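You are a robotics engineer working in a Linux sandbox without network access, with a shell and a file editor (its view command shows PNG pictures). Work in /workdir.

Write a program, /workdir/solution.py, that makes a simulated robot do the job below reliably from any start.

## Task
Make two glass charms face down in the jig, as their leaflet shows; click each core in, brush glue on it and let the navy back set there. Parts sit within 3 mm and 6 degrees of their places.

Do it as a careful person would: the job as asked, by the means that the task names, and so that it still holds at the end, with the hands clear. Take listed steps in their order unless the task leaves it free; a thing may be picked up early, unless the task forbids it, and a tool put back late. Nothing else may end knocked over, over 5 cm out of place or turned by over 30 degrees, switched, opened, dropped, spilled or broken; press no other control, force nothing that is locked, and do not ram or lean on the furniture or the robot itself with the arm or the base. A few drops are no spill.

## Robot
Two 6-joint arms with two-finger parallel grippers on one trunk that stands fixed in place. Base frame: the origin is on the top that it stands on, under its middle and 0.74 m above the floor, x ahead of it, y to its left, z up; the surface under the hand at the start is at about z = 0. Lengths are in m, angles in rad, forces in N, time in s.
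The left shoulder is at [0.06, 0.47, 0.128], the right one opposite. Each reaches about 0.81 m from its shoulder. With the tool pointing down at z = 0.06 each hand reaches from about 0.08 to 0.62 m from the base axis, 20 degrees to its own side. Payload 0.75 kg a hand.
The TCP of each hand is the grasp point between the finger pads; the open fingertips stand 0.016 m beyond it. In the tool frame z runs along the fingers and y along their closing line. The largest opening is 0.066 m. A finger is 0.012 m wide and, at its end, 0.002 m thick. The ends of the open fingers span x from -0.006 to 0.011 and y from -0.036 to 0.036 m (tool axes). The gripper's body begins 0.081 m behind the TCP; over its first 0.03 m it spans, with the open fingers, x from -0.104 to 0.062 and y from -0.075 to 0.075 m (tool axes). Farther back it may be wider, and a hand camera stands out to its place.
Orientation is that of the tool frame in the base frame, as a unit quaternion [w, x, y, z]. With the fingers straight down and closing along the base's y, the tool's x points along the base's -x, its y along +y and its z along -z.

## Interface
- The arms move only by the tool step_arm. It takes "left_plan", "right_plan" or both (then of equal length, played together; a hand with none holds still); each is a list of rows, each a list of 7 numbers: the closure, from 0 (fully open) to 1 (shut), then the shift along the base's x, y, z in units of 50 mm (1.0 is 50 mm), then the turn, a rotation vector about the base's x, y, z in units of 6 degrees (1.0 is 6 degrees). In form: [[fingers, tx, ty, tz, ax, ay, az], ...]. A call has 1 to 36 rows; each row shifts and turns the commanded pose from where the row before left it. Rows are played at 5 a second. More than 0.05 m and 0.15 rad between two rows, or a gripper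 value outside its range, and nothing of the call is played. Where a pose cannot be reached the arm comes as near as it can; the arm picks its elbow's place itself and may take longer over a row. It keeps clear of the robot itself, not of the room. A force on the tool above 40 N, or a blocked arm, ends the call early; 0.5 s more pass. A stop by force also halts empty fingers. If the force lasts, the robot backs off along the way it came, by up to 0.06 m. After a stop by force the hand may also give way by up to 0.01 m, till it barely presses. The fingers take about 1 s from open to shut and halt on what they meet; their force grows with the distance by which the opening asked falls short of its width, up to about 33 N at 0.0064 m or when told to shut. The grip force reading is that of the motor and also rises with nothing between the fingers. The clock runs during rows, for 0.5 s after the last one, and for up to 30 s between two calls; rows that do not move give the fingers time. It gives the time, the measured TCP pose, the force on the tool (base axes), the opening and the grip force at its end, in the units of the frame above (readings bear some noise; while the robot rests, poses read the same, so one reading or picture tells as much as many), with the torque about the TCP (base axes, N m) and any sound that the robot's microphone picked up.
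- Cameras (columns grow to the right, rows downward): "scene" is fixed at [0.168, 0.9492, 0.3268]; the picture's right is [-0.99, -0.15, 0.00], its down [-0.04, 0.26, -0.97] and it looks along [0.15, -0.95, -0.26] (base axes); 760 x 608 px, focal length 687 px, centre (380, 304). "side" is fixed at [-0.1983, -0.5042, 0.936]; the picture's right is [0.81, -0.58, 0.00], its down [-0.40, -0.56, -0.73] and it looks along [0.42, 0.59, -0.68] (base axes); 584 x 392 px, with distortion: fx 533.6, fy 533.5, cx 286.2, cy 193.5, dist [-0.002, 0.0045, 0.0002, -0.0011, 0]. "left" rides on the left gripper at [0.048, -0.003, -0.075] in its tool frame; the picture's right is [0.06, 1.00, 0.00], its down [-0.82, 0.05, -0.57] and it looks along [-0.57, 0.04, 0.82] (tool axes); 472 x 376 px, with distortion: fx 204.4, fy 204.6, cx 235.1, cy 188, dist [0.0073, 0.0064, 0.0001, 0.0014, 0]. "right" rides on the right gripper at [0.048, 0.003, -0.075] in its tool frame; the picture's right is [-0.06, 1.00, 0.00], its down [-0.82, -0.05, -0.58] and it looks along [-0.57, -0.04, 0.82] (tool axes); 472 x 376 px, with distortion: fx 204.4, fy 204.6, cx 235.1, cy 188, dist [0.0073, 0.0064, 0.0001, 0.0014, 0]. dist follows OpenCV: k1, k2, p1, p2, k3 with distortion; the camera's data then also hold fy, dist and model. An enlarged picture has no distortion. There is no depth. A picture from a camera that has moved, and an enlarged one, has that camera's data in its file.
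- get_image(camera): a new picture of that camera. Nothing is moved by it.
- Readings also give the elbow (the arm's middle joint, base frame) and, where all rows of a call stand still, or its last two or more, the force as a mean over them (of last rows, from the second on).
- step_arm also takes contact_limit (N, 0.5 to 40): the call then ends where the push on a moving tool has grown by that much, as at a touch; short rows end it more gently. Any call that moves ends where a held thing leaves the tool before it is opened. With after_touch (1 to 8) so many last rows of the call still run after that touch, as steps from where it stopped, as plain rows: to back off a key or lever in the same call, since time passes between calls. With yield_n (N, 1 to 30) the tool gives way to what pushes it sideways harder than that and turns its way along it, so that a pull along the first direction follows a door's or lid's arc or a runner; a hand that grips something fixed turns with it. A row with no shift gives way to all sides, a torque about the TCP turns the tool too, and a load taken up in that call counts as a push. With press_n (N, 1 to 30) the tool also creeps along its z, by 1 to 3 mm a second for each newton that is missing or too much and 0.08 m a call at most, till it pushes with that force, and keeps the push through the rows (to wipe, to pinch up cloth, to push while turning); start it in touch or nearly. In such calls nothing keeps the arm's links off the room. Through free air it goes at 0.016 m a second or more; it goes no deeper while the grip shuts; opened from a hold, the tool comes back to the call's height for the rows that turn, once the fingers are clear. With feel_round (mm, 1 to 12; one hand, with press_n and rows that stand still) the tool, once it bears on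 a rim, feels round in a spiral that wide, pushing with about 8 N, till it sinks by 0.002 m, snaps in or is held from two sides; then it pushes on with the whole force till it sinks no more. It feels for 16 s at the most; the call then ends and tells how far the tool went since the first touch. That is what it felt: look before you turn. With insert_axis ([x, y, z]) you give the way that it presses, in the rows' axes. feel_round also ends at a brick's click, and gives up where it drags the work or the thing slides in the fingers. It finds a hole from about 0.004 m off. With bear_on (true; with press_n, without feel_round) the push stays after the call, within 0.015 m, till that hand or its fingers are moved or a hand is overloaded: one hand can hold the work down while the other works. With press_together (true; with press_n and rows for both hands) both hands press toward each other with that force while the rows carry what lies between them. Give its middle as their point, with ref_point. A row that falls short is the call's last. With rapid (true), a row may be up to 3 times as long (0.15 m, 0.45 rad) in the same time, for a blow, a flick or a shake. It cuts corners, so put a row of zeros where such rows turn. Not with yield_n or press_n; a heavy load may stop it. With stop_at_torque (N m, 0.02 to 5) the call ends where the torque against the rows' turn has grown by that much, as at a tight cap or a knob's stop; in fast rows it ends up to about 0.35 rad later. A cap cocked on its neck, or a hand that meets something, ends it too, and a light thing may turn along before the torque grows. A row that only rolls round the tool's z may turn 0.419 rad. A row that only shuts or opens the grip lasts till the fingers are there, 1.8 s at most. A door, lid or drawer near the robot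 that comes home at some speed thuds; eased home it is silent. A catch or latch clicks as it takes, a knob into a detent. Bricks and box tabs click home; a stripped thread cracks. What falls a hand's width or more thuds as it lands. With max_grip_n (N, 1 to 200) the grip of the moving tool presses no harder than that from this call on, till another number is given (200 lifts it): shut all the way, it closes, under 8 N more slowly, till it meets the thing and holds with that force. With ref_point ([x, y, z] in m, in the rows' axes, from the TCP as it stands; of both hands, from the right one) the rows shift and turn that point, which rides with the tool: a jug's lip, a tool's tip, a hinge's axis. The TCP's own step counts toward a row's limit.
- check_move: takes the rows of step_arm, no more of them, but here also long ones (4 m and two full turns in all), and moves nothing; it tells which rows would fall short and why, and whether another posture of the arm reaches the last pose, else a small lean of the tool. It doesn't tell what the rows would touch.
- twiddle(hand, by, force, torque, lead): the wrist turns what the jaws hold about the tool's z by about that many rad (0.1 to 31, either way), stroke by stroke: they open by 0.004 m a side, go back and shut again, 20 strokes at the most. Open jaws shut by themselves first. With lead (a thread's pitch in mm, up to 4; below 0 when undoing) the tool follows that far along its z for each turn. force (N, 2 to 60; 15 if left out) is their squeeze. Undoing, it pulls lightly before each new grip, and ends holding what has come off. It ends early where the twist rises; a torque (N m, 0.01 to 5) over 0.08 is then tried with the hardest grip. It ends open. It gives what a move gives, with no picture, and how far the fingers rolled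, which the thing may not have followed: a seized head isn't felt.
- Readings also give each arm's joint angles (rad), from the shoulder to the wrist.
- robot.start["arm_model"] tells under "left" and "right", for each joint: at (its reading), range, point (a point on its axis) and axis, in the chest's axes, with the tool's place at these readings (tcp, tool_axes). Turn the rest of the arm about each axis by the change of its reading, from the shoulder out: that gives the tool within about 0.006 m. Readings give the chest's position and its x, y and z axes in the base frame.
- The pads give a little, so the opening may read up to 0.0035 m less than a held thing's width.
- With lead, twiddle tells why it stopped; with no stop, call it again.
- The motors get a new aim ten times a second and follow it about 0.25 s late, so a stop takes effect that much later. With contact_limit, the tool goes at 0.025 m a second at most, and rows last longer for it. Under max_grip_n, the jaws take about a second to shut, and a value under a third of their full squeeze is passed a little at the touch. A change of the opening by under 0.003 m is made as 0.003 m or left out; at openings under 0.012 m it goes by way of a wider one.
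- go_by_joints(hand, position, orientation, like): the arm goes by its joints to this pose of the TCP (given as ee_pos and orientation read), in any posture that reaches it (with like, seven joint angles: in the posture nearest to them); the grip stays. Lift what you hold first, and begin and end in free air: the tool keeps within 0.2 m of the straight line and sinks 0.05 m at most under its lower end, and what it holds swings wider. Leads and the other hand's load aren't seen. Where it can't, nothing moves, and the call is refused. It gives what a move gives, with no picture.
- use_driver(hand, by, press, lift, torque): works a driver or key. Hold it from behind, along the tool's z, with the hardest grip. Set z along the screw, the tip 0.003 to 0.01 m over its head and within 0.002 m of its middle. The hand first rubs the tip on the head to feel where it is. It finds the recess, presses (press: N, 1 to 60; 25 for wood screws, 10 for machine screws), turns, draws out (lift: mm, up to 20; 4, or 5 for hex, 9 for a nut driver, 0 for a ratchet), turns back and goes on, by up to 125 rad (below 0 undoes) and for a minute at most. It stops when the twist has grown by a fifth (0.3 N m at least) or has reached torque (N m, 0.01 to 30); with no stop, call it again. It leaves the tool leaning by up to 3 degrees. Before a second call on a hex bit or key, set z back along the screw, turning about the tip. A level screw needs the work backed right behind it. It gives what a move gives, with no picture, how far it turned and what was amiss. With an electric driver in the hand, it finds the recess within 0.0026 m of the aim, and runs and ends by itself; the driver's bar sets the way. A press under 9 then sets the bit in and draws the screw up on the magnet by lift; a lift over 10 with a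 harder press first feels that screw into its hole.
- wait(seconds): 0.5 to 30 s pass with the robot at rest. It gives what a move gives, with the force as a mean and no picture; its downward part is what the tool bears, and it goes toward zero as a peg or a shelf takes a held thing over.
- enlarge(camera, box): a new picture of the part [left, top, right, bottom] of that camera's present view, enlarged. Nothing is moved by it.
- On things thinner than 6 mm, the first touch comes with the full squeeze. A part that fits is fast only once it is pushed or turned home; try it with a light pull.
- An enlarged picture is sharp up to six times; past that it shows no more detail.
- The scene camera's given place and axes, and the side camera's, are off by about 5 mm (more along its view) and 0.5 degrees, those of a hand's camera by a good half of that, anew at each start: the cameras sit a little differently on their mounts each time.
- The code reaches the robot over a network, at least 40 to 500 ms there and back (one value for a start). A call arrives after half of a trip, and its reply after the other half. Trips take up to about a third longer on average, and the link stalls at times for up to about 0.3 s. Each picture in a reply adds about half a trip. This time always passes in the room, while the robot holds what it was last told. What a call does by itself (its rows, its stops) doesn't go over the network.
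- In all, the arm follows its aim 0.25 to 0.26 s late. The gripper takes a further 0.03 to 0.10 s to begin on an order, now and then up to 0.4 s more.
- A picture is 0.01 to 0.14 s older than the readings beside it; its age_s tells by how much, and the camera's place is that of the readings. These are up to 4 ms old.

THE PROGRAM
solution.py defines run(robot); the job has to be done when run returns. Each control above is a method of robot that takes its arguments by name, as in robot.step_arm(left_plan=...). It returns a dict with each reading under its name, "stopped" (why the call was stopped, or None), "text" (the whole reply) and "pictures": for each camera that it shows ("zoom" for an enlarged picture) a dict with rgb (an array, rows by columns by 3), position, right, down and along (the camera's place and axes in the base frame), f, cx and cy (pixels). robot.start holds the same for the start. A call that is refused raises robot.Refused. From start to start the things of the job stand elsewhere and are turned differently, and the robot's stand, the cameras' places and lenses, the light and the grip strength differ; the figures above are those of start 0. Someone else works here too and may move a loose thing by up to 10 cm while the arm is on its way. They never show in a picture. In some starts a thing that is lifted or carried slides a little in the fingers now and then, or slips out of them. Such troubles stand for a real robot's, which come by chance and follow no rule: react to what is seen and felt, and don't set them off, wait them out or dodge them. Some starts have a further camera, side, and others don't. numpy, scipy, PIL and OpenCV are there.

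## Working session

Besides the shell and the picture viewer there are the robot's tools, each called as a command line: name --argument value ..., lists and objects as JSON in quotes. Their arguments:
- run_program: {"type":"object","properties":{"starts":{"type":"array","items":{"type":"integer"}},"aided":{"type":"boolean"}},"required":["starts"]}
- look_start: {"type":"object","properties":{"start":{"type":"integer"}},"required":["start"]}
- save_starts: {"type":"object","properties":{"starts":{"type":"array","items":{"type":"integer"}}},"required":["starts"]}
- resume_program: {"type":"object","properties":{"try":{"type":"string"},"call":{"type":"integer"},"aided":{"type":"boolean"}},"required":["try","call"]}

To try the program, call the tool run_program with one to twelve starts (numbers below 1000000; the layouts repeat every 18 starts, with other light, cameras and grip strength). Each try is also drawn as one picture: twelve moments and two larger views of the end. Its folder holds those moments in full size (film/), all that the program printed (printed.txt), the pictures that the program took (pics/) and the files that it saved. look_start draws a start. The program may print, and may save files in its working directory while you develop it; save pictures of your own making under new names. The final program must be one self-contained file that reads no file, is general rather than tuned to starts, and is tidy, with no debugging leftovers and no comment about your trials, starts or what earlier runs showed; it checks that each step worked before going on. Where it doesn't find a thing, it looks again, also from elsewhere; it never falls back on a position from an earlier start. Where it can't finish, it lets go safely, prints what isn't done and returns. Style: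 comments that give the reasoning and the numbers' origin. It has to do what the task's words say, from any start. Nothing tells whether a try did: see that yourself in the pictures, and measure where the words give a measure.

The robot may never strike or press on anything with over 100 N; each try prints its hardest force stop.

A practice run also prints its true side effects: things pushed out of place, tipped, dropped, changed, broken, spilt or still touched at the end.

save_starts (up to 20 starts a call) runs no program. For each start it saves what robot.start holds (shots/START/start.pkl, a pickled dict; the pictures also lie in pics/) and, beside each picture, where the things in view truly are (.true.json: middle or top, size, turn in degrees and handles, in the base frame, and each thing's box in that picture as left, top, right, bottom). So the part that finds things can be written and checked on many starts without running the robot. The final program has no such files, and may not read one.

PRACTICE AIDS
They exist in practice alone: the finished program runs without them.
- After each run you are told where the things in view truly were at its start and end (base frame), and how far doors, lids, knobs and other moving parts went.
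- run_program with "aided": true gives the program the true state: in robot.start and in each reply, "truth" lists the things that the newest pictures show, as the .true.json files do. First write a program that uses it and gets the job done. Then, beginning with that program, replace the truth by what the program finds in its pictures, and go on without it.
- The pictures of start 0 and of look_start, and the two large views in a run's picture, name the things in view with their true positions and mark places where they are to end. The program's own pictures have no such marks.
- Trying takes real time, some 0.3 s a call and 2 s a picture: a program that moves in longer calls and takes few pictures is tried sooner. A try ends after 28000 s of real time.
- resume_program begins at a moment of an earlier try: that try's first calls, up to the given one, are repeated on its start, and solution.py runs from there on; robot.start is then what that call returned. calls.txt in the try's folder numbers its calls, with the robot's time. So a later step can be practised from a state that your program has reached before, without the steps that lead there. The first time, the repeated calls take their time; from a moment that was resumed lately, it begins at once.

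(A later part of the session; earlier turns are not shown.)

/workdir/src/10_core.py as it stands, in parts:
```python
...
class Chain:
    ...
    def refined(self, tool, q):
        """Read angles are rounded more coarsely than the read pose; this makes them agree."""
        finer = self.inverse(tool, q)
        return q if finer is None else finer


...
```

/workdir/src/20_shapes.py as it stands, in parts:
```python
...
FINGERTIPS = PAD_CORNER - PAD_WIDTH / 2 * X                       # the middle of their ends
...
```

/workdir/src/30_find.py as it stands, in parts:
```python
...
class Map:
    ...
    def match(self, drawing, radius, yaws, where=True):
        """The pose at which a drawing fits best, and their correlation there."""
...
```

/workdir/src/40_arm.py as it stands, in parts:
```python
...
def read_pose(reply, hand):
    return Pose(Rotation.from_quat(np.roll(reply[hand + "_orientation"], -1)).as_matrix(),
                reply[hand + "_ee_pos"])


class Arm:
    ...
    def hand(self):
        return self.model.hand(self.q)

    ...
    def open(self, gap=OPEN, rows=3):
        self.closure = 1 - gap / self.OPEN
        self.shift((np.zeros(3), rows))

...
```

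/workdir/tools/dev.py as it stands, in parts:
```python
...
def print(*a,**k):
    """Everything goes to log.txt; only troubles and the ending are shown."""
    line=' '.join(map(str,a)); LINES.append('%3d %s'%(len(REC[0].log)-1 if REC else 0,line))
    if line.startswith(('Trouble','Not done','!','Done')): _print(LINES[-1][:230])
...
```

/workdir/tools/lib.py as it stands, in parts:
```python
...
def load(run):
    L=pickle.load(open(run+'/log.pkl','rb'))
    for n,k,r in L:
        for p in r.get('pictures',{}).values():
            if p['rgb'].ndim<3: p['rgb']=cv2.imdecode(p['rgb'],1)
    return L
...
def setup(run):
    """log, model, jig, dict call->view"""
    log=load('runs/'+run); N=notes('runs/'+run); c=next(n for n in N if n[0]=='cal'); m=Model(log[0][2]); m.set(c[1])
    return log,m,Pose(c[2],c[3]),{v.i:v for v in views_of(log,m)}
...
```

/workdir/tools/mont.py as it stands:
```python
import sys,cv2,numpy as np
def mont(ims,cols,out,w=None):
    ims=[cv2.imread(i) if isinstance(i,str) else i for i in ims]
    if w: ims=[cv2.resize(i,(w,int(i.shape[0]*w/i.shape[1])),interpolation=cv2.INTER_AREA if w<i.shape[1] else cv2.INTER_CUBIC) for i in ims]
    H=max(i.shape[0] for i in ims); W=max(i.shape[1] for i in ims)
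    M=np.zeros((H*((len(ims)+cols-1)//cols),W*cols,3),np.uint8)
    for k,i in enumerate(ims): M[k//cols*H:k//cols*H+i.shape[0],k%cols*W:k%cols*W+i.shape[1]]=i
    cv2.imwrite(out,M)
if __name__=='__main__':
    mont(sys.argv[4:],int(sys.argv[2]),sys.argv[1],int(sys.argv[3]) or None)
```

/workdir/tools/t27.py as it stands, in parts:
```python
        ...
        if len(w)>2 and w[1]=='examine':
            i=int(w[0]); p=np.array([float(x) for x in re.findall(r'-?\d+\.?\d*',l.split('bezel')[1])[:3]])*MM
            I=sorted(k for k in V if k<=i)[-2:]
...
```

run_program --starts '[45,35,3,8]' --aided true

```text
start 45: the program ran to its end; ended at 1564 s after 607 calls; force stops 0; side effects: glass charm core on the floor; picture: runs/090_start45/film.png
truly, at the start (base frame, m): brass bezel middle [0.415, 0.097, 0.004], turned 91.0 degrees; glass cabochon middle [0.17, 0.351, 0.018], turned -77.0 degrees; picture disc middle [0.264, 0.3, 0.019], turned -77.0 degrees; navy card back middle [0.334, 0.316, 0.019], turned -77.0 degrees; brass bezel middle [0.2, 0.191, 0.004], turned 62.0 degrees; glass cabochon middle [0.235, -0.08, 0.018], turned -83.0 degrees; picture disc middle [0.306, -0.001, 0.019], turned -83.0 degrees; navy card back middle [0.378, 0.008, 0.019], turned -83.0 degrees; inked core middle [0.248, 0.369, 0.02], turned -77.0 degrees; inked core middle [0.315, -0.071, 0.02], turned -83.0 degrees; album page middle [0.375, -0.463, 0.017], turned -90.0 degrees; album page middle [0.375, -0.551, 0.017], turned -90.0 degrees; album front cover middle [0.375, -0.375, 0.018], turned -90.0 degrees; album leaflet middle [0.559, -0.375, 0.133], turned -90.0 degrees; page board middle [0.375, -0.375, 0.008], turned -90.0 degrees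; nut board middle [0.245, -0.525, 0.004], turned -90.0 degrees
truly, at the end (base frame, m): brass bezel middle [0.294, 0.12, 0.024], turned -89.0 degrees; glass cabochon middle [0.284, 0.2, 0.02], turned -90.0 degrees; picture disc middle [0.284, 0.2, 0.024], turned -91.0 degrees; navy card back middle [0.334, 0.317, 0.019], turned -77.0 degrees; brass bezel middle [0.293, 0.199, 0.024], turned -94.0 degrees; glass cabochon middle [0.284, 0.12, 0.02], turned -90.0 degrees; picture disc middle [0.284, 0.12, 0.024], turned -90.0 degrees; navy card back middle [0.366, -0.006, 0.019], turned -79.0 degrees; inked core middle [0.284, 0.2, 0.026], turned -105.0 degrees; inked core middle [-0.141, 0.228, -0.738], turned -47.0 degrees; brush glue middle [0.373, -0.076, 0.068], turned -80.0 degrees; album page middle [0.375, -0.463, 0.017], turned -90.0 degrees; spine strap middle [0.235, -0.199, 0.021], turned -90.0 degrees; right layer board middle [0.298, -0.056, 0.022], turned -79.0 degrees; album page middle [0.375, -0.551, 0.017], turned -90.0 degrees; album front cover middle [0.375, -0.375, 0.018], turned -90.0 degrees
154 ! card put at [410. 300.   0.]
308 Trouble: the held thing has left the fingers.
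356 Trouble: the held thing has left the fingers.
372 Trouble: the left core didn't lie right.
387 Trouble: the left core didn't lie right.
438 Trouble: the held thing has left the fingers.
532 Trouble: the held thing has left the fingers.
605 Not done, because there is no room to slide a disc: laying the right core, clicking the right core in.
607 ! 168   examine picture [410.7  298.5    0.97] 1 1.0 
607 ! 281   shown [200. 100. 130.] 78 44 0.58
607 ! 314   examine picture [169.66 249.13   9.47] 1 1.0 
607 ! 326   shown [200. 100. 130.] 78 -15 0.65
607 ! 444   examine core [209.69 158.82  11.62] 13 0.12 flipped
607 ! 462   examine core [301.36 203.09  -1.15] 1 0.56 
607 ! 466   examine core [290.16 121.16  22.58] 3 0.96 flipped
607 ! 470   examine core [289.53 201.54  25.76] 34 0.97 
607 ! 474   examine core [289.71 201.18  25.99] 33 1.0 
607 ! 484   examine core [176.52 228.72   5.3 ] 14 1.0 flipped
607 ! 508   examine core [300.91 -20.1   17.94] 2 1.0 flipped
607 ! 539   examine core [-118.67  238.65    3.27] 13 0.26 flipped
607 ! 565   examine core [180.94 348.3   -7.46] 7 0.86 
607 ! 575   examine core [289.88 201.62  26.01] 2 1.0 
607 ! 579   examine core [297.25 189.25  10.06] 1 0.43 flipped
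607 ! 585   examine core [289.59 201.18  25.75] 32 0.97 
607 ! 589   examine core [290.1  121.07  22.52] 2 0.96 flipped
607 ! 593   examine core [289.9  201.31  25.54] 3 0.97 
607 ! 601   examine core [ 238.48 -109.03    3.41] 11 0.71 
607 ! 605   examine core [ 244.71 -109.89   -3.19] 10 0.86

start 35: the program ran to its end; ended at 1336 s after 565 calls; force stops 0; side effects: glass charm picture on the floor; picture: runs/090_start35/film.png
truly, at the start (base frame, m): brass bezel middle [0.403, 0.135, 0.004], turned -157.0 degrees; glass cabochon middle [0.208, 0.437, 0.018], turned -81.0 degrees; picture disc middle [0.298, 0.381, 0.019], turned -81.0 degrees; navy card back middle [0.369, 0.393, 0.019], turned -81.0 degrees; brass bezel middle [0.118, 0.194, 0.004], turned 43.0 degrees; glass cabochon middle [0.268, -0.091, 0.018], turned -88.0 degrees; picture disc middle [0.345, -0.018, 0.019], turned -88.0 degrees; navy card back middle [0.417, -0.016, 0.019], turned -88.0 degrees; inked core middle [0.287, 0.45, 0.02], turned -81.0 degrees; inked core middle [0.348, -0.088, 0.02], turned -88.0 degrees; album page middle [0.375, -0.463, 0.017], turned -90.0 degrees; album page middle [0.375, -0.551, 0.017], turned -90.0 degrees; album front cover middle [0.375, -0.375, 0.018], turned -90.0 degrees; album leaflet middle [0.559, -0.375, 0.133], turned -90.0 degrees; page board middle [0.375, -0.375, 0.008], turned -90.0 degrees; nut board middle [0.245, -0.525, 0.004], turned -90.0 degrees
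truly, at the end (base frame, m): brass bezel middle [0.294, 0.12, 0.024], turned -92.0 degrees; glass cabochon middle [0.285, 0.2, 0.02], turned -90.0 degrees; picture disc middle [-0.015, 0.232, -0.739], turned 26.0 degrees; navy card back middle [0.369, 0.393, 0.019], turned -81.0 degrees; brass bezel middle [0.295, 0.2, 0.024], turned -89.0 degrees; glass cabochon middle [0.284, 0.12, 0.02], turned -87.0 degrees; picture disc middle [0.345, -0.018, 0.019], turned -88.0 degrees; navy card back middle [0.417, -0.016, 0.019], turned -88.0 degrees; inked core middle [0.287, 0.45, 0.02], turned -81.0 degrees; inked core middle [0.348, -0.088, 0.02], turned -88.0 degrees; brush glue middle [0.413, -0.086, 0.068], turned -88.0 degrees; right layer board middle [0.341, -0.053, 0.022], turned -88.0 degrees; album page middle [0.375, -0.463, 0.017], turned -90.0 degrees; album page middle [0.375, -0.551, 0.017], turned -90.0 degrees; album page middle [0.375, -0.199, 0.017], turned -90.0 degrees; album front cover middle [0.375, -0.375, 0.018], turned -90.0 degrees
held thing has left the fingers.
358 Trouble: the left picture isn't where it was.
563 Not done, because there is no room to slide a disc: laying the left picture, flip, laying the right picture, laying the left core, clicking the left core in, flip, laying the right core, clicking the right core in.
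565 ! 173   examine picture [410.47 299.44   0.83] 1 1.0 
565 ! 279   examine picture [116.65 279.45  16.34] 27 0.06 
565 ! 297   examine picture [ 86.23 295.22   0.9 ] 1 1.0 
565 ! 363   examine picture [-98.98 230.78  17.12] 32 0.12 
565 ! 389   examine picture [219.09 443.08  -9.08] 1 1.0 
565 ! 393   examine picture [221.31 441.34  -7.82] 3 1.0 
565 ! 401   examine picture [294.67 205.33  23.48] 35 1.0 
565 ! 407   examine picture [219.13 440.03  -8.27] 3 1.0 
565 ! 413   examine picture [294.93 125.57  23.47] 33 1.0 
565 ! 417   examine picture [295.88 205.12  23.98] 3 0.92 
565 ! 423   examine picture [293.54 455.57  21.23] 1 1.0 
565 ! 431   examine picture [362.68 -82.48  20.19] 1 0.97 
565 ! 435   examine picture [283.05 -94.64  -0.51] 7 0.64 
565 ! 439   examine picture [280.79 -99.21  -4.61] 1 1.0 
565 ! 443   examine picture [362.41 -82.38  20.47] 1 1.0 
565 ! 449   examine picture [293.79 455.63  19.91] 4 1.0 
565 ! 459   examine picture [ 280.16 -181.55   17.48] 26 0.61 flipped
565 ! 463   examine picture [ 282.44 -190.18   10.81] 28 0.64 flipped
565 ! 471   examine picture [ 443.16 -105.41    4.27] 14 0.53 
565 ! 475   examine picture [435.26  -9.85  13.06] 6 0.7 flipped
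565 ! 483   examine picture [456.66 -87.34  15.42] 6 0.54 
565 ! 487   examine picture [470.01 -99.87   6.88] 13 0.49 
565 ! 491   examine picture [ 478.94 -108.38   24.32] 29 0.58 
565 ! 505   examine picture [295.77 204.9   23.91] 3 1.0 
565 ! 509   examine picture [295.92 191.49   8.09] 28 0.44 flipped
565 ! 513   examine picture [303.33 189.22   6.74] 26 0.35 flipped
565 ! 519   examine picture [216.57 446.47  11.02] 31 0.42 flipped
565 ! 525   examine picture [296.12 125.33  23.68] 4 0.99 
565 ! 529   examine picture [296.37 125.59  23.61] 3 1.0 
565 ! 535   examine picture [305.9  381.08   6.92] 32 0.4 
565 ! 539   examine picture [293.39 455.53  21.11] 1 1.0 
565 ! 543   examine picture [382.05 399.53   7.33] 16 0.66 flipped
565 ! 547   examine picture [293.65 455.41  21.12] 1 1.0 
565 ! 553   examine picture [ 220.95 -198.43   14.94] 27 0.58 
565 ! 557   examine picture [ 215.8  -182.89   19.76] 19 0.47 flipped
565 ! 563   examine picture [374.54 -88.49   7.31] 12 0.72

start 3: the program ran to its end; ended at 2282 s after 909 calls; force stops 0; side effects: glass charm picture on the floor; picture: runs/090_start3/film.png
truly, at the start (base frame, m): brass bezel middle [0.108, 0.164, 0.004], turned -178.0 degrees; glass cabochon middle [0.207, 0.392, 0.018], turned -69.0 degrees; picture disc middle [0.307, 0.355, 0.019], turned -69.0 degrees; navy card back middle [0.374, 0.381, 0.019], turned -69.0 degrees; brass bezel middle [0.411, 0.147, 0.004], turned -1.0 degrees; glass cabochon middle [0.235, -0.088, 0.018], turned -74.0 degrees; picture disc middle [0.293, 0.002, 0.019], turned -74.0 degrees; navy card back middle [0.362, 0.021, 0.019], turned -74.0 degrees; inked core middle [0.281, 0.421, 0.02], turned -69.0 degrees; inked core middle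 [0.312, -0.066, 0.02], turned -74.0 degrees; album page middle [0.375, -0.463, 0.017], turned -90.0 degrees; album page middle [0.375, -0.551, 0.017], turned -90.0 degrees; album front cover middle [0.375, -0.375, 0.018], turned -90.0 degrees; album leaflet middle [0.559, -0.375, 0.133], turned -90.0 degrees; page board middle [0.375, -0.375, 0.008], turned -90.0 degrees; nut board middle [0.245, -0.525, 0.004], turned -90.0 degrees
truly, at the end (base frame, m): brass bezel middle [0.295, 0.2, 0.024], turned -90.0 degrees; glass cabochon middle [0.286, 0.2, 0.02], turned -90.0 degrees; picture disc middle [0.285, 0.2, 0.024], turned -90.0 degrees; navy card back middle [0.374, 0.381, 0.019], turned -69.0 degrees; brass bezel middle [0.294, 0.12, 0.024], turned -91.0 degrees; glass cabochon middle [0.284, 0.12, 0.02], turned -90.0 degrees; picture disc middle [-0.168, 0.378, -0.739], turned 94.0 degrees; navy card back middle [0.362, 0.021, 0.019], turned -74.0 degrees; inked core middle [0.281, 0.421, 0.02], turned -69.0 degrees; inked core middle [0.312, -0.066, 0.02], turned -74.0 degrees; brush glue middle [0.375, -0.048, 0.068], turned -74.0 degrees; album page middle [0.375, -0.463, 0.017], turned -90.0 degrees; charm leaflet middle [0.575, 0.136, 0.133], turned -88.0 degrees; right layer board middle [0.298, -0.033, 0.022], turned -74.0 degrees; album page middle [0.375, -0.551, 0.017], turned -90.0 degrees; album front cover middle [0.375, -0.375, 0.018], turned -90.0 degrees
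92   6.72] 25 0.5 flipped
909 ! 685   examine picture [241.86 -94.06  -4.62] 2 0.99 
909 ! 694   examine picture [282.5  200.2   24.19] 1 1.0 
909 ! 698   examine picture [311.72 354.57   7.51] 31 0.38 
909 ! 704   examine picture [280.37 120.47  23.69] 34 1.0 
909 ! 708   examine picture [282.59 200.24  24.08] 2 1.0 
909 ! 714   examine picture [278.29 421.09  21.04] 1 1.0 
909 ! 720   examine picture [ 199.5  -195.57   20.37] 31 0.58 
909 ! 726   examine picture [309.62 -65.24  20.15] 2 0.97 
909 ! 730   examine picture [297.48  -1.1    7.43] 31 0.38 
909 ! 736   examine picture [278.33 420.98  20.83] 1 1.0 
909 ! 744   examine picture [309.7  -65.26  20.3 ] 2 0.99 
909 ! 748   examine picture [233.13 -98.12  -8.32] 2 0.99 
909 ! 758   examine picture [375.76 -57.55  27.27] 1 0.81 
909 ! 772   examine picture [207.89 391.    -3.23] 11 0.67 
909 ! 778   examine picture [236.98 -94.61  10.96] 33 0.43 flipped
909 ! 787   examine picture [288.97 186.37  15.55] 32 0.4 
909 ! 793   examine picture [358.19  26.24  21.64] 24 0.6 flipped
909 ! 797   examine picture [281.8  120.23  23.81] 3 0.97 
909 ! 801   examine picture [359.6   21.73  16.73] 0 0.92 flipped
909 ! 807   examine picture [373.27 381.46  10.82] 16 0.7 flipped
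909 ! 811   examine picture [278.21 420.98  20.81] 1 1.0 
909 ! 817   examine picture [ 195.99 -179.88   20.55] 26 0.43 flipped
909 ! 821   examine picture [ 206.39 -198.12   17.07] 29 0.51 
909 ! 827   examine picture [284.25   2.5    7.39] 31 0.4 
909 ! 831   examine picture [308.96 -65.04  20.4 ] 2 0.97 
909 ! 835   examine picture [309.17 -64.78  20.32] 2 0.96 
909 ! 839   examine picture [379.49 -53.42  24.11] 3 0.67 
909 ! 847   examine picture [314.73 223.02   5.69] 22 0.38 flipped
909 ! 853   examine picture [ 261.15 -184.63   18.79] 30 0.64 flipped
909 ! 857   examine picture [ 264.57 -204.34   11.29] 29 0.57 
909 ! 861   examine picture [ 331.45 -201.59   15.34] 16 0.57 flipped
909 ! 865   examine picture [ 332.53 -168.67   17.06] 26 0.53 flipped
909 ! 875   examine picture [381.82 -83.96   5.4 ] 11 0.58 
909 ! 879   examine picture [359.58  21.92  17.02] 0 0.93 flipped
909 ! 883   examine picture [305.93 -76.17  20.18] 27 0.33 
909 ! 889   examine picture [349.25 466.4   23.03] 22 0.43 flipped
909 ! 895   examine picture [400.19 -30.93  21.25] 29 0.29 
909 ! 899   examine picture [ 401.03 -207.     17.49] 15 0.54 
909 ! 903   examine picture [422.51 -25.62  11.82] 2 0.17 
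909 ! 907   examine picture [431.24 -29.66  16.99] 14 0.12

start 8: the program ran to its end; ended at 346 s after 153 calls; force stops 0; side effects: none; picture: runs/090_start8/film.png
truly, at the start (base frame, m): brass bezel middle [0.463, 0.216, 0.004], turned -27.0 degrees; glass cabochon middle [0.276, 0.457, 0.018], turned -111.0 degrees; picture disc middle [0.326, 0.363, 0.019], turned -111.0 degrees; navy card back middle [0.393, 0.337, 0.019], turned -111.0 degrees; brass bezel middle [0.267, 0.132, 0.004], turned -153.0 degrees; glass cabochon middle [0.228, -0.057, 0.018], turned -95.0 degrees; picture disc middle [0.314, 0.006, 0.019], turned -95.0 degrees; navy card back middle [0.386, 0.0, 0.019], turned -95.0 degrees; inked core middle [0.351, 0.428, 0.02], turned -111.0 degrees; inked core middle [0.308, -0.064, 0.02], turned -95.0 degrees; album page middle [0.425, -0.463, 0.017], turned -90.0 degrees; album page middle [0.425, -0.551, 0.017], turned -90.0 degrees; album front cover middle [0.425, -0.375, 0.018], turned -90.0 degrees; page board middle [0.425, -0.375, 0.008], turned -90.0 degrees; nut board middle [0.295, -0.525, 0.004], turned -90.0 degrees; album back cover middle [0.285, -0.375, 0.012], turned -90.0 degrees
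truly, at the end (base frame, m): brass bezel middle [0.344, 0.2, 0.024], turned -91.0 degrees; glass cabochon middle [0.334, 0.2, 0.02], turned -90.0 degrees; picture disc middle [0.325, 0.362, 0.019], turned -111.0 degrees; navy card back middle [0.393, 0.337, 0.019], turned -111.0 degrees; brass bezel middle [0.345, 0.12, 0.024], turned -90.0 degrees; glass cabochon middle [0.335, 0.12, 0.02], turned -90.0 degrees; picture disc middle [0.314, 0.006, 0.019], turned -95.0 degrees; navy card back middle [0.386, 0.0, 0.019], turned -95.0 degrees; inked core middle [0.351, 0.428, 0.02], turned -111.0 degrees; inked core middle [0.308, -0.064, 0.02], turned -95.0 degrees; left layer board middle [0.334, 0.397, 0.009], turned -111.0 degrees; sample charm middle [0.42, 0.402, 0.014], turned -111.0 degrees; album page middle [0.425, -0.463, 0.017], turned -90.0 degrees; album page middle [0.425, -0.551, 0.017], turned -90.0 degrees; album front cover middle [0.425, -0.375, 0.018], turned -90.0 degrees; page board middle [0.425, -0.375, 0.008], turned -90.0 degrees
148 ! card put at [ 300. -150.    0.]
148 Not done, because the picture can't be put down: far, laying the left picture, flip, laying the right picture, laying the left core, clicking the left core in, flip, laying the right core, clicking the right core in.
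```

```bash
cd /workdir && sed -n '/^4[0-9][0-9]/p;/^5[0-3][0-9]/p' runs/090_start45/log.txt | grep -v " ring \| board " | cut -c1-150 | head -70; echo ------; grep -n "Trouble\|!" runs/090_start3/log.txt | grep -v examine | head -20; echo -----; grep -v " ring \| board \| slid " runs/090_start35/log.txt | sed -n '/^173/,/^363/p' | cut -c1-150
```

```text
402   table edge [-100.    236.05    0.  ] 0 0.88
406 core -1 [0.26 0.96 0.23] 0.99 yaw -52 lean 20
410    pick [0.25 0.53 0.15]
438 Trouble: the held thing has left the fingers.
444   examine core [209.69 158.82  11.62] 13 0.12 flipped
462   examine core [301.36 203.09  -1.15] 1 0.56 
462   print 0.16 -67
466   examine core [290.16 121.16  22.58] 3 0.96 flipped
470   examine core [289.53 201.54  25.76] 34 0.97 
470   print 0.14 88
474   examine core [289.71 201.18  25.99] 33 1.0 
474   print 0.13 171
484   examine core [176.52 228.72   5.3 ] 14 1.0 flipped
486   table edge [-100.    236.05    0.  ] 0 0.88
490 core -1 [-0.    0.01  0.58] 0.94 yaw -105 lean -12
493    pick [ 0.37 -0.46 -0.23]
508   examine core [300.91 -20.1   17.94] 2 1.0 flipped
511 core -1 [0.24 0.45 0.46] 0.99 yaw -79 lean -1
518    pick [-0.54 -0.13  0.22]
532 Trouble: the held thing has left the fingers.
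539   examine core [-118.67  238.65    3.27] 13 0.26 flipped
------
42:153 Trouble: the held thing has left the fingers.
46:173 ! card put at [410. 300.   0.]
118:349 ! flipped on purpose picture [290.   2.  23.]
123:367 Trouble: the held thing has left the fingers.
250:644 Trouble: the arm fell short.
375:909 ! 286   shown [270. 450. 130.] 93 0 0.64
-----
173   examine picture [410.47 299.44   0.83] 1 1.0 
177   table edge [-95. 233.   0.] 0 0.87
184   slide from [ 0.53 -0.92 -3.31] by [-490.6   -66.46    0.  ]
227    back by [ -5.06 -13.8    0.  ] now [ -7.47 -10.69   1.21]
246 picture 1 [ -7.09 -12.22   0.86] 0.99 yaw 180 lean 0
246   edge [ 8.39 -0.11  0.08] 1.0
253   slide from [-1.13 -1.75 -2.44] by [-5.59  0.04 -0.  ]
256    back by [2.5  1.19 0.  ] now [-0.33 -0.01  0.17]
262 picture 1 [-0.24 -0.03  0.65] 1.0 yaw -179 lean 0
262   edge [3.   0.   0.08] 1.0
270    pick [ 0.05  0.24 -0.4 ]
273 Trouble: the held thing has left the fingers.
279   examine picture [116.65 279.45  16.34] 27 0.06 
297   examine picture [ 86.23 295.22   0.9 ] 1 1.0 
299   table edge [-96. 233.   0.] 0 0.86
306   slide from [-0.61 -0.96 -2.95] by [-167.34  -62.11    0.  ]
322    back by [-2.79 -2.81  0.  ] now [-2.59 -1.25  0.45]
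341 picture 1 [-2.93 -2.03  1.  ] 1.0 yaw 180 lean 0
341   edge [10.86 -0.13  0.09] 1.0
348   slide from [-0.99 -1.03 -2.19] by [-8.06  0.03 -0.  ]
352    back by [ 3.25  2.45 -0.  ] now [-0.31 -0.   -0.08]
358 picture 1 [-2.07  0.13 -0.32] 0.11 yaw -179 lean 0
358 Trouble: the left picture isn't where it was.
363   examine picture [-98.98 230.78  17.12] 32 0.12 
```

```bash
cd /workdir && cat tools/see.py; cat > tools/q90.py <<'EOF'
from lib import *
def show(run,a,b,name):
    log,m,jig,V=setup(run)
    for i in range(a,b+1):
        n,k,r=log[i]
        s=''
        if 'left_ee_pos' in r:
            q=m.chain.refined(read_pose(r,'left'),np.array(r['left_joint angles'])[m.chain.used]); h=m.hand(q)
            s='tip %s gap %.1f F %s %s %s'%(((h@FINGERTIPS)*1e3).round(1),r['left_finger_gap']*1e3,r['left_contact_force'],r.get('stopped'),r.get('heard'))
        T=[t for t in r.get('truth',[]) if name in t['name'] and t['centre'][0]<.15]
        print(i,n,len(k.get('left_plan',[])),s,' '.join('(%.1f,%.1f,%.1f t%d)'%(*np.array(t['centre'])*1e3,t['tilt']) for t in T))
show('090_start45',518,534,'core'); print(); show('090_start35',341,359,'picture'); print(); show('090_start3',349,368,'picture')
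EOF
python tools/q90.py; grep -v " ring \| board \| slid " runs/090_start3/log.txt | sed -n '/^349/,/^367/p' | cut -c1-150
```

```text
from lib import *
# usage: see.py run [cols] [slice or call numbers]  : noted pictures with overlays
run=sys.argv[1]; cols=int(sys.argv[2]) if len(sys.argv)>2 else 5
log=load('runs/'+run); N={n[0]:n for n in notes('runs/'+run)}; ims=[]
I=[i for i,(n,k,r) in enumerate(log) if i and r.get('pictures') and i in N]
if len(sys.argv)>3: I=eval('I['+sys.argv[3]+']') if ':' in sys.argv[3] else [int(i) for i in sys.argv[3].split(',') if log[int(i)][2].get('pictures')]
w=min(944,1760//cols)
for i in I:
    im=list(log[i][2]['pictures'].values())[0]['rgb'][:,:,::-1]; k=w/im.shape[1]; im=cv2.resize(im,None,fx=k,fy=k,interpolation=cv2.INTER_AREA if k<1 else cv2.INTER_CUBIC); n=N.get(i,(i,''))
    if n[1]=='fits':
        for uv,ok in n[2]:
            for u,o in list(zip((uv+.5)*k-.5,ok))[::1 if k>1 else 2]: cv2.circle(im,tuple((u*16).round().astype(int).tolist()),14,(255,0,255) if o else (255,255,0),-1,cv2.LINE_AA,4)
    cv2.putText(im,f'{i} {n[1] if n[1]!="fits" else ""}',(5,22),0,.7,(0,0,255),2); ims.append(im)
mont(ims,cols,'view/a.png')
518 step_arm 20 tip [301.7 -19.5  17.7] gap 49.7 F [3.9, -5.0, 2.2] None None 
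519 step_arm 1 tip [301.5 -20.   17.3] gap 37.4 F [2.8, -4.1, 4.2] None None 
520 step_arm 8 tip [300.5 -19.9  50.1] gap 37.4 F [-0.3, -0.1, -7.1] None None 
521 step_arm 36 tip [-76.  218.4  81.1] gap 37.4 F [4.3, 7.6, 0.2] None None (-82.0,218.0,83.0 t176)
522 step_arm 1 tip [-105.4  232.3   80.5] gap 37.4 F [5.5, 7.0, -0.3] None None (-111.0,232.0,82.0 t176)
523 step_arm 1 tip [-116.4  233.6   57.5] gap 37.4 F [1.0, -1.1, 5.0] None None (-122.0,233.0,59.0 t177)
524 step_arm 20 tip [-113.9  237.1   40.9] gap 37.4 F [0.2, -1.0, 5.6] None None (-120.0,236.0,43.0 t177)
525 step_arm 20 tip [-112.2  235.8   13.5] gap 37.4 F [0.0, 0.4, 4.6] None None (-118.0,235.0,15.0 t177)
526 step_arm 20 tip [-112.5  236.     8.2] gap 37.4 F [0.4, 1.2, 3.9] None None (-118.0,235.0,10.0 t177)
527 step_arm 20 tip [-113.2  235.8  -18. ] gap 37.4 F [-2.6, -1.1, 5.0] None None (-119.0,235.0,-16.0 t132)
528 step_arm 6 tip [-121.3  241.1   29.8] gap 37.4 F [0.4, 0.6, -7.6] None None (-128.0,241.0,30.0 t131)
529 step_arm 27 tip [-125.8  234.9   56.8] gap 37.1 F [2.1, 3.9, -3.5] None None (-131.0,234.0,55.0 t129)
530 step_arm 1 tip [-125.   235.2   49.3] gap 37.1 F [-7.5, -7.1, -1.7] None None (-131.0,235.0,48.0 t128)
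531 step_arm 20 tip [-123.   234.2   49.8] gap 37.1 F [0.8, -0.9, 4.1] None None (-129.0,234.0,48.0 t127)
532 step_arm 20 tip [-123.1  235.3   13.3] gap 20.3 F [-0.9, -1.9, -0.3] stopped in row 8 (left hand): the held thing left the tool; the commanded pose is now the measured one thud (-141.0,228.0,-738.0 t0)
533 step_arm 1 tip [-123.1  235.3   13.3] gap 28.3 F [-1.2, -1.1, 1.4] None None (-141.0,228.0,-738.0 t0)
534 step_arm 8 tip [-125.1  232.4   54.8] gap 28.3 F [0.4, -0.8, -7.0] None None (-141.0,228.0,-738.0 t0)

341 enlarge 0  (-95.0,231.0,1.0 t0)
342 step_arm 5 tip [-91.9 235.2  28.7] gap 18.1 F [1.0, -0.5, 2.7] None None (-95.0,231.0,1.0 t0)
343 step_arm 11 tip [-80.  228.7  35.9] gap 18.1 F [-1.7, -0.8, 5.4] None None (-95.0,231.0,1.0 t0)
344 step_arm 1 tip [-77.4 231.   32.7] gap 18.1 F [-1.6, -1.6, 2.6] None None (-95.0,231.0,1.0 t0)
345 step_arm 20 tip [-74.7 231.9  24.9] gap 18.1 F [0.3, -1.1, 3.7] None None (-95.0,231.0,1.0 t0)
346 step_arm 20 tip [-78.2 230.9  11.8] gap 18.1 F [-0.6, -0.8, 5.4] None None (-95.0,231.0,1.0 t0)
347 step_arm 20 tip [-77.8 229.8   3.8] gap 18.1 F [0.3, -1.9, 4.4] None None (-95.0,231.0,1.0 t0)
348 step_arm 14 tip [-78.2 229.9   1.9] gap 17.8 F [1.7, -1.8, 5.9] None None (-95.0,231.0,1.0 t0)
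349 step_arm 4 tip [-81.6 231.4   1.7] gap 17.4 F [7.7, 5.3, 7.4] None None (-98.0,233.0,0.0 t0)
350 step_arm 4 tip [-85.1 230.6   1.6] gap 17.4 F [8.7, 6.6, 8.3] None None (-101.0,232.0,0.0 t0)
351 step_arm 4 tip [-86.2 230.6   1.7] gap 17.4 F [7.6, 6.5, 8.3] None None (-102.0,232.0,0.0 t0)
352 step_arm 4 tip [-86.5 230.6   1.8] gap 17.4 F [-0.7, -2.2, 8.6] None None (-103.0,232.0,0.0 t0)
353 step_arm 8 tip [-85.4 233.1  38.2] gap 18.1 F [0.0, -0.8, -7.9] None None (-103.0,232.0,1.0 t4)
354 step_arm 2 tip [-86.1 232.4  39.7] gap 65.9 F [0.3, 1.0, -7.5] None None (-104.0,232.0,1.0 t8)
355 step_arm 11 tip [-91.1 230.   47. ] gap 65.9 F [2.7, 4.8, 1.0] None None (-104.0,232.0,1.0 t9)
356 step_arm 1 tip [-93.7 229.3  45.3] gap 65.9 F [2.3, 1.6, 3.9] None None (-105.0,232.0,1.0 t14)
357 step_arm 20 tip [-93.  228.4  32.2] gap 65.9 F [0.0, -0.7, 5.6] None thud (-15.0,232.0,-739.0 t0)
358 enlarge 0  (-15.0,232.0,-739.0 t0)
359 step_arm 8 tip [-92.2 229.5  69.1] gap 65.9 F [-1.3, 0.0, -7.0] None None (-15.0,232.0,-739.0 t0)

349 step_arm 8 tip [290.2   2.9  46.1] gap 44.9 F [-1.5, 2.2, -7.6] None None 
350 step_arm 2 tip [291.    0.6  51. ] gap 65.8 F [4.4, -6.5, -3.7] None None 
351 step_arm 7 tip [290.1   3.5  60.5] gap 65.8 F [-0.1, 0.8, -7.5] None None 
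352 enlarge 0  
353 step_arm 11 tip [287.7   0.1  78.6] gap 65.8 F [-7.5, 12.9, -5.8] None None 
354 enlarge 0  
355 step_arm 21 tip [-55.4 233.4 115.1] gap 65.8 F [0.7, 0.6, -8.8] None None 
356 enlarge 0  
357 step_arm 24 tip [285.8   6.5  61. ] gap 65.8 F [-8.2, 17.0, -2.5] None None 
358 step_arm 1 tip [289.3   2.2  61.4] gap 65.8 F [-7.8, 16.2, -1.4] None None 
359 step_arm 20 tip [290.5  -0.7  56. ] gap 65.8 F [0.4, -0.2, 4.1] None None 
360 enlarge 0  
361 step_arm 1 tip [290.1  -0.6  55.2] gap 49.9 F [1.3, -1.4, 4.3] None None 
362 step_arm 20 tip [289.    2.7  22.8] gap 49.9 F [3.0, -5.2, 4.3] None None 
363 step_arm 20 tip [289.3   2.2  17.1] gap 49.9 F [2.1, -4.3, 4.8] None None 
364 step_arm 20 tip [289.6   1.8  15.8] gap 49.9 F [2.2, -4.1, 4.3] None None 
365 step_arm 1 tip [288.8   1.7  14.1] gap 37.1 F [0.7, -1.7, 7.1] None None 
366 step_arm 8 tip [289.1   2.8  46.1] gap 37.1 F [0.4, 0.6, -6.1] None None 
367 step_arm 23 tip [-118.1  231.9   78.2] gap 21.5 F [-1.7, -2.8, 2.5] stopped in row 23 (left hand): the held thing left the tool; the commanded pose is now the measured one thud (-168.0,378.0,-739.0 t0)
368 step_arm 1 tip [-117.8  231.9   78.3] gap 29.0 F [4.3, 2.2, -1.7] None None (-168.0,378.0,-739.0 t0)
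349 ! flipped on purpose picture [290.   2.  23.]
354   examine picture [289.43   2.54  16.75] 0 1.0 flipped
356   table edge [-109.   235.9    0. ] 0 0.89
360 picture -1 [-0.18 -0.25  0.75] 1.0 yaw -160 lean 0
364    pick [-0.38  0.47  0.16]
367 Trouble: the held thing has left the fingers.
```

```bash
cd /workdir && cat tools/drops.py | head -30; for d in runs/0[5-8]*; do f=$d/log.txt; [ -f $f ] || f=$d/printed.txt; if grep -q "Done: both\|Not done" $f 2>/dev/null; then n=$(grep -c "left the fingers" $f); e=$(grep -c "table edge" $f); l=$(grep -c "  edge " $f); fl=$(grep -E "examine.* (0\.[89]|1\.0)[0-9]* flipped" $f | wc -l); b=$(grep -c "^ *[0-9]* cal" $f); [ $n -gt 0 ] && echo "$(basename $d) drops=$n tableedge=$e ledge=$l flipped=$fl whole=$b $(grep -o 'Done: both\|Not done.\{0,50\}' $f | head -1)"; fi; done
```

```text
from lib import *
# usage: drops.py runs... : each slip with the time since the grip, the move, the hand's place and how the part landed
held_time=0; lifts=0
for run in sys.argv[1:]:
    run=run.replace('runs/','')
    try: log,m,jig,V=setup(run)
    except Exception: continue
    H=lambda r:m.hand(m.chain.refined(read_pose(r,'left'),np.array(r['left_joint angles'])[m.chain.used]))
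    grip=None; prev=None; L=open('runs/'+run+'/log.txt').read().split('\n')
    for i,(n,k,r) in enumerate(log):
        if 'left_ee_pos' not in r: continue
        if 'max_grip_n' in k and r['left_finger_gap']>.01: grip=(i,r['time'],k['max_grip_n']); lifts+=1
        elif grip and 'left the tool' in (r.get('stopped') or ''):
            name=[l.split()[1:3] for l in L if l.split()[1:2] in(['bezel'],['glass'],['picture'],['core'],['back']) and l.split()[2] in('1','-1') and int(l.split()[0])<i][-1]
            key={'bezel':'brass','core':'inked','back':'navy'}.get(name[0],name[0]); p=H(r)@FINGERTIPS; out=''
            for n2,k2,r2 in log[i+1:i+30]:
                T=[t for t in r2.get('truth',[]) if t['name'].startswith(key) and r2.get('pictures') and np.linalg.norm((np.array(t['centre'])-p)[:2])<.16]
                if T: out=' '.join('(%d,%d z%d t%d)'%(*np.array(t['centre'])*1e3,t['tilt']) for t in T); break
            print(run[4:],i,*name,'F',grip[2],'after %.0f s'%(r['time']-grip[1]),r['stopped'][11:17],'of',len(k['left_plan']),'from',((H(prev)@FINGERTIPS)*1e3).round(),'to',(p*1e3).round(),'jig',(jig.p[:2]*1e3).round(),out)
            held_time+=r['time']-grip[1]; grip=None
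        elif grip and k.get('left_plan') and k['left_plan'][0][0]<1: held_time+=r['time']-grip[1]; grip=None
        prev=r
print(lifts,round(held_time))
052_start16 drops=1 tableedge=0 ledge=0 flipped=0 whole=1 Not done, because the right back is nowhere to be seen: la
055_start18 drops=1 tableedge=2 ledge=0 flipped=0 whole=1 Not done, because there is no room to slide a disc: laying
055_start25 drops=3 tableedge=0 ledge=0 flipped=0 whole=1 Done: both
055_start27 drops=1 tableedge=0 ledge=0 flipped=0 whole=1 Not done, because the left glass can't be taken where it l
055_start28 drops=1 tableedge=0 ledge=0 flipped=0 whole=1 Done: both
057_start27 drops=2 tableedge=3 ledge=0 flipped=4 whole=0 Done: both
060_start32 drops=1 tableedge=0 ledge=0 flipped=0 whole=1 Done: both
060_start34 drops=1 tableedge=1 ledge=2 flipped=0 whole=1 Done: both
060_start37 drops=2 tableedge=1 ledge=2 flipped=2 whole=1 Done: both
060_start38 drops=1 tableedge=0 ledge=2 flipped=0 whole=1 Done: both
060_start40 drops=1 tableedge=0 ledge=0 flipped=0 whole=1 Done: both
060_start41 drops=3 tableedge=0 ledge=2 flipped=0 whole=1 Done: both
062_start42 drops=1 tableedge=0 ledge=0 flipped=0 whole=1 Done: both
062_start50 drops=1 tableedge=0 ledge=0 flipped=0 whole=1 Done: both
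062_start51 drops=2 tableedge=0 ledge=1 flipped=0 whole=1 Not done, because the right picture can't be taken where i
062_start52 drops=1 tableedge=0 ledge=0 flipped=0 whole=1 Done: both
062_start53 drops=1 tableedge=0 ledge=0 flipped=0 whole=1 Not done, because the left back didn't lie right: laying t
077_start55 drops=1 tableedge=0 ledge=0 flipped=0 whole=0 Done: both
077_start64 drops=1 tableedge=0 ledge=0 flipped=0 whole=0 Done: both
077_start65 drops=2 tableedge=0 ledge=0 flipped=0 whole=0 Done: both
080_start25 drops=3 tableedge=0 ledge=0 flipped=0 whole=1 Done: both
080_start37 drops=4 tableedge=1 ledge=2 flipped=3 whole=1 Done: both
080_start41 drops=2 tableedge=0 ledge=0 flipped=0 whole=1 Not done, because the right glass is nowhere to be seen: l
080_start58 drops=1 tableedge=0 ledge=0 flipped=0 whole=1 Done: both
080_start72 drops=1 tableedge=0 ledge=0 flipped=0 whole=1 Not done, because the left glass isn't where it was: layin
087_start35 drops=1 tableedge=0 ledge=0 flipped=0 whole=1 Not done, because the edge isn't seen clearly: laying the 
087_start45 drops=1 tableedge=1 ledge=0 flipped=1 whole=1 Not done, because there is no room to slide a disc: spin, 
087_start48 drops=4 tableedge=2 ledge=4 flipped=0 whole=1 Done: both
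087_start6 drops=1 tableedge=0 ledge=0 flipped=0 whole=1 Done: both
088_start3 drops=3 tableedge=8 ledge=0 flipped=16 whole=1 Not done, because a place is out of reach: laying the righ
088_start45 drops=2 tableedge=9 ledge=0 flipped=10 whole=1 Not done, because the arm would meet the robot's body: lay
```

```bash
cd /workdir && cat > tools/q91.py <<'EOF'
from lib import *
import re
# every over-edge measurement with the truth beside it
for f in sorted(glob.glob('runs/0[5-9]*/log.txt')):
    L=open(f).read().split('\n'); E=[(int(l.split()[0]),l) for l in L if re.match(r' *\d+ +edge ',l)]
    if not E: continue
    run=f.split('/')[1]
    try: log=load('runs/'+run)
    except Exception: continue
    for i,l in E:
        v=[float(x) for x in re.findall(r'-?\d+\.?\d*',l[l.index('['):])]
        T=[t for t in log[i][2].get('truth',[]) if t['name'].startswith(('picture','navy')) and t['centre'][2]<.012]
        print(run,i,'inside %.1f sup %.2f'%(v[0],v[-1]),' '.join('(%.1f,%.1f,%.1f t%d) edge_x %.1f'%(*np.array(t['centre'])*1e3,t['tilt'],t['centre'][0]*1e3-v[0]) for t in T))
EOF
python tools/q91.py; python tools/see.py 090_start35 2 246,262,341,358
```

```text
060_start34 319 inside 15.0 sup 1.00 (-91.0,236.0,1.0 t0) edge_x -106.0
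060_start34 335 inside 3.0 sup 1.00 (-102.0,236.0,1.0 t0) edge_x -105.0
060_start37 515 inside 12.8 sup 1.00 (-93.0,236.0,1.0 t0) edge_x -105.8
060_start37 531 inside 1.9 sup 1.00 (-103.0,237.0,1.0 t0) edge_x -104.9
060_start38 223 inside 17.3 sup 1.00 (356.0,57.0,9.0 t0) edge_x 338.7
060_start38 240 inside 1.8 sup 1.00 (359.0,73.0,9.0 t0) edge_x 357.2
060_start41 242 inside 15.2 sup 1.00 (311.0,293.0,9.0 t0) edge_x 295.8
060_start41 258 inside 1.7 sup 1.00 (308.0,280.0,9.0 t0) edge_x 306.3
062_start51 309 inside 13.5 sup 1.00 (269.0,24.0,9.0 t0) edge_x 255.5
076_start51 38 inside 15.2 sup 1.00 (265.0,23.0,9.0 t0) edge_x 249.8
076_start51 60 inside 2.5 sup 1.00 (270.0,35.0,9.0 t0) edge_x 267.5
080_start37 518 inside 14.2 sup 1.00 (-91.0,235.0,1.0 t0) edge_x -105.2
080_start37 535 inside 2.4 sup 1.00 (-103.0,235.0,1.0 t0) edge_x -105.4
087_start48 285 inside 12.0 sup 1.00 (-93.0,232.0,1.0 t0) edge_x -105.0
087_start48 302 inside 2.8 sup 1.00 (-103.0,233.0,1.0 t0) edge_x -105.8
087_start48 442 inside 12.1 sup 1.00 (-93.0,232.0,1.0 t0) edge_x -105.1
087_start48 459 inside 2.9 sup 1.00 (-102.0,234.0,1.0 t0) edge_x -104.9
090_start3 258 inside 17.7 sup 1.00 (-88.0,234.0,1.0 t0) edge_x -105.7
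090_start3 275 inside 2.7 sup 1.00 (-103.0,233.0,1.0 t0) edge_x -105.7
090_start35 246 inside 8.4 sup 1.00 (-97.0,220.0,1.0 t0) edge_x -105.4
090_start35 262 inside 3.0 sup 1.00 (-102.0,221.0,1.0 t0) edge_x -105.0
090_start35 341 inside 10.9 sup 1.00 (-95.0,231.0,1.0 t0) edge_x -105.9
090_start45 256 inside 22.9 sup 1.00 (-83.0,220.0,1.0 t0) edge_x -105.9
090_start45 273 inside 3.2 sup 1.00 (-102.0,220.0,1.0 t0) edge_x -105.2
```

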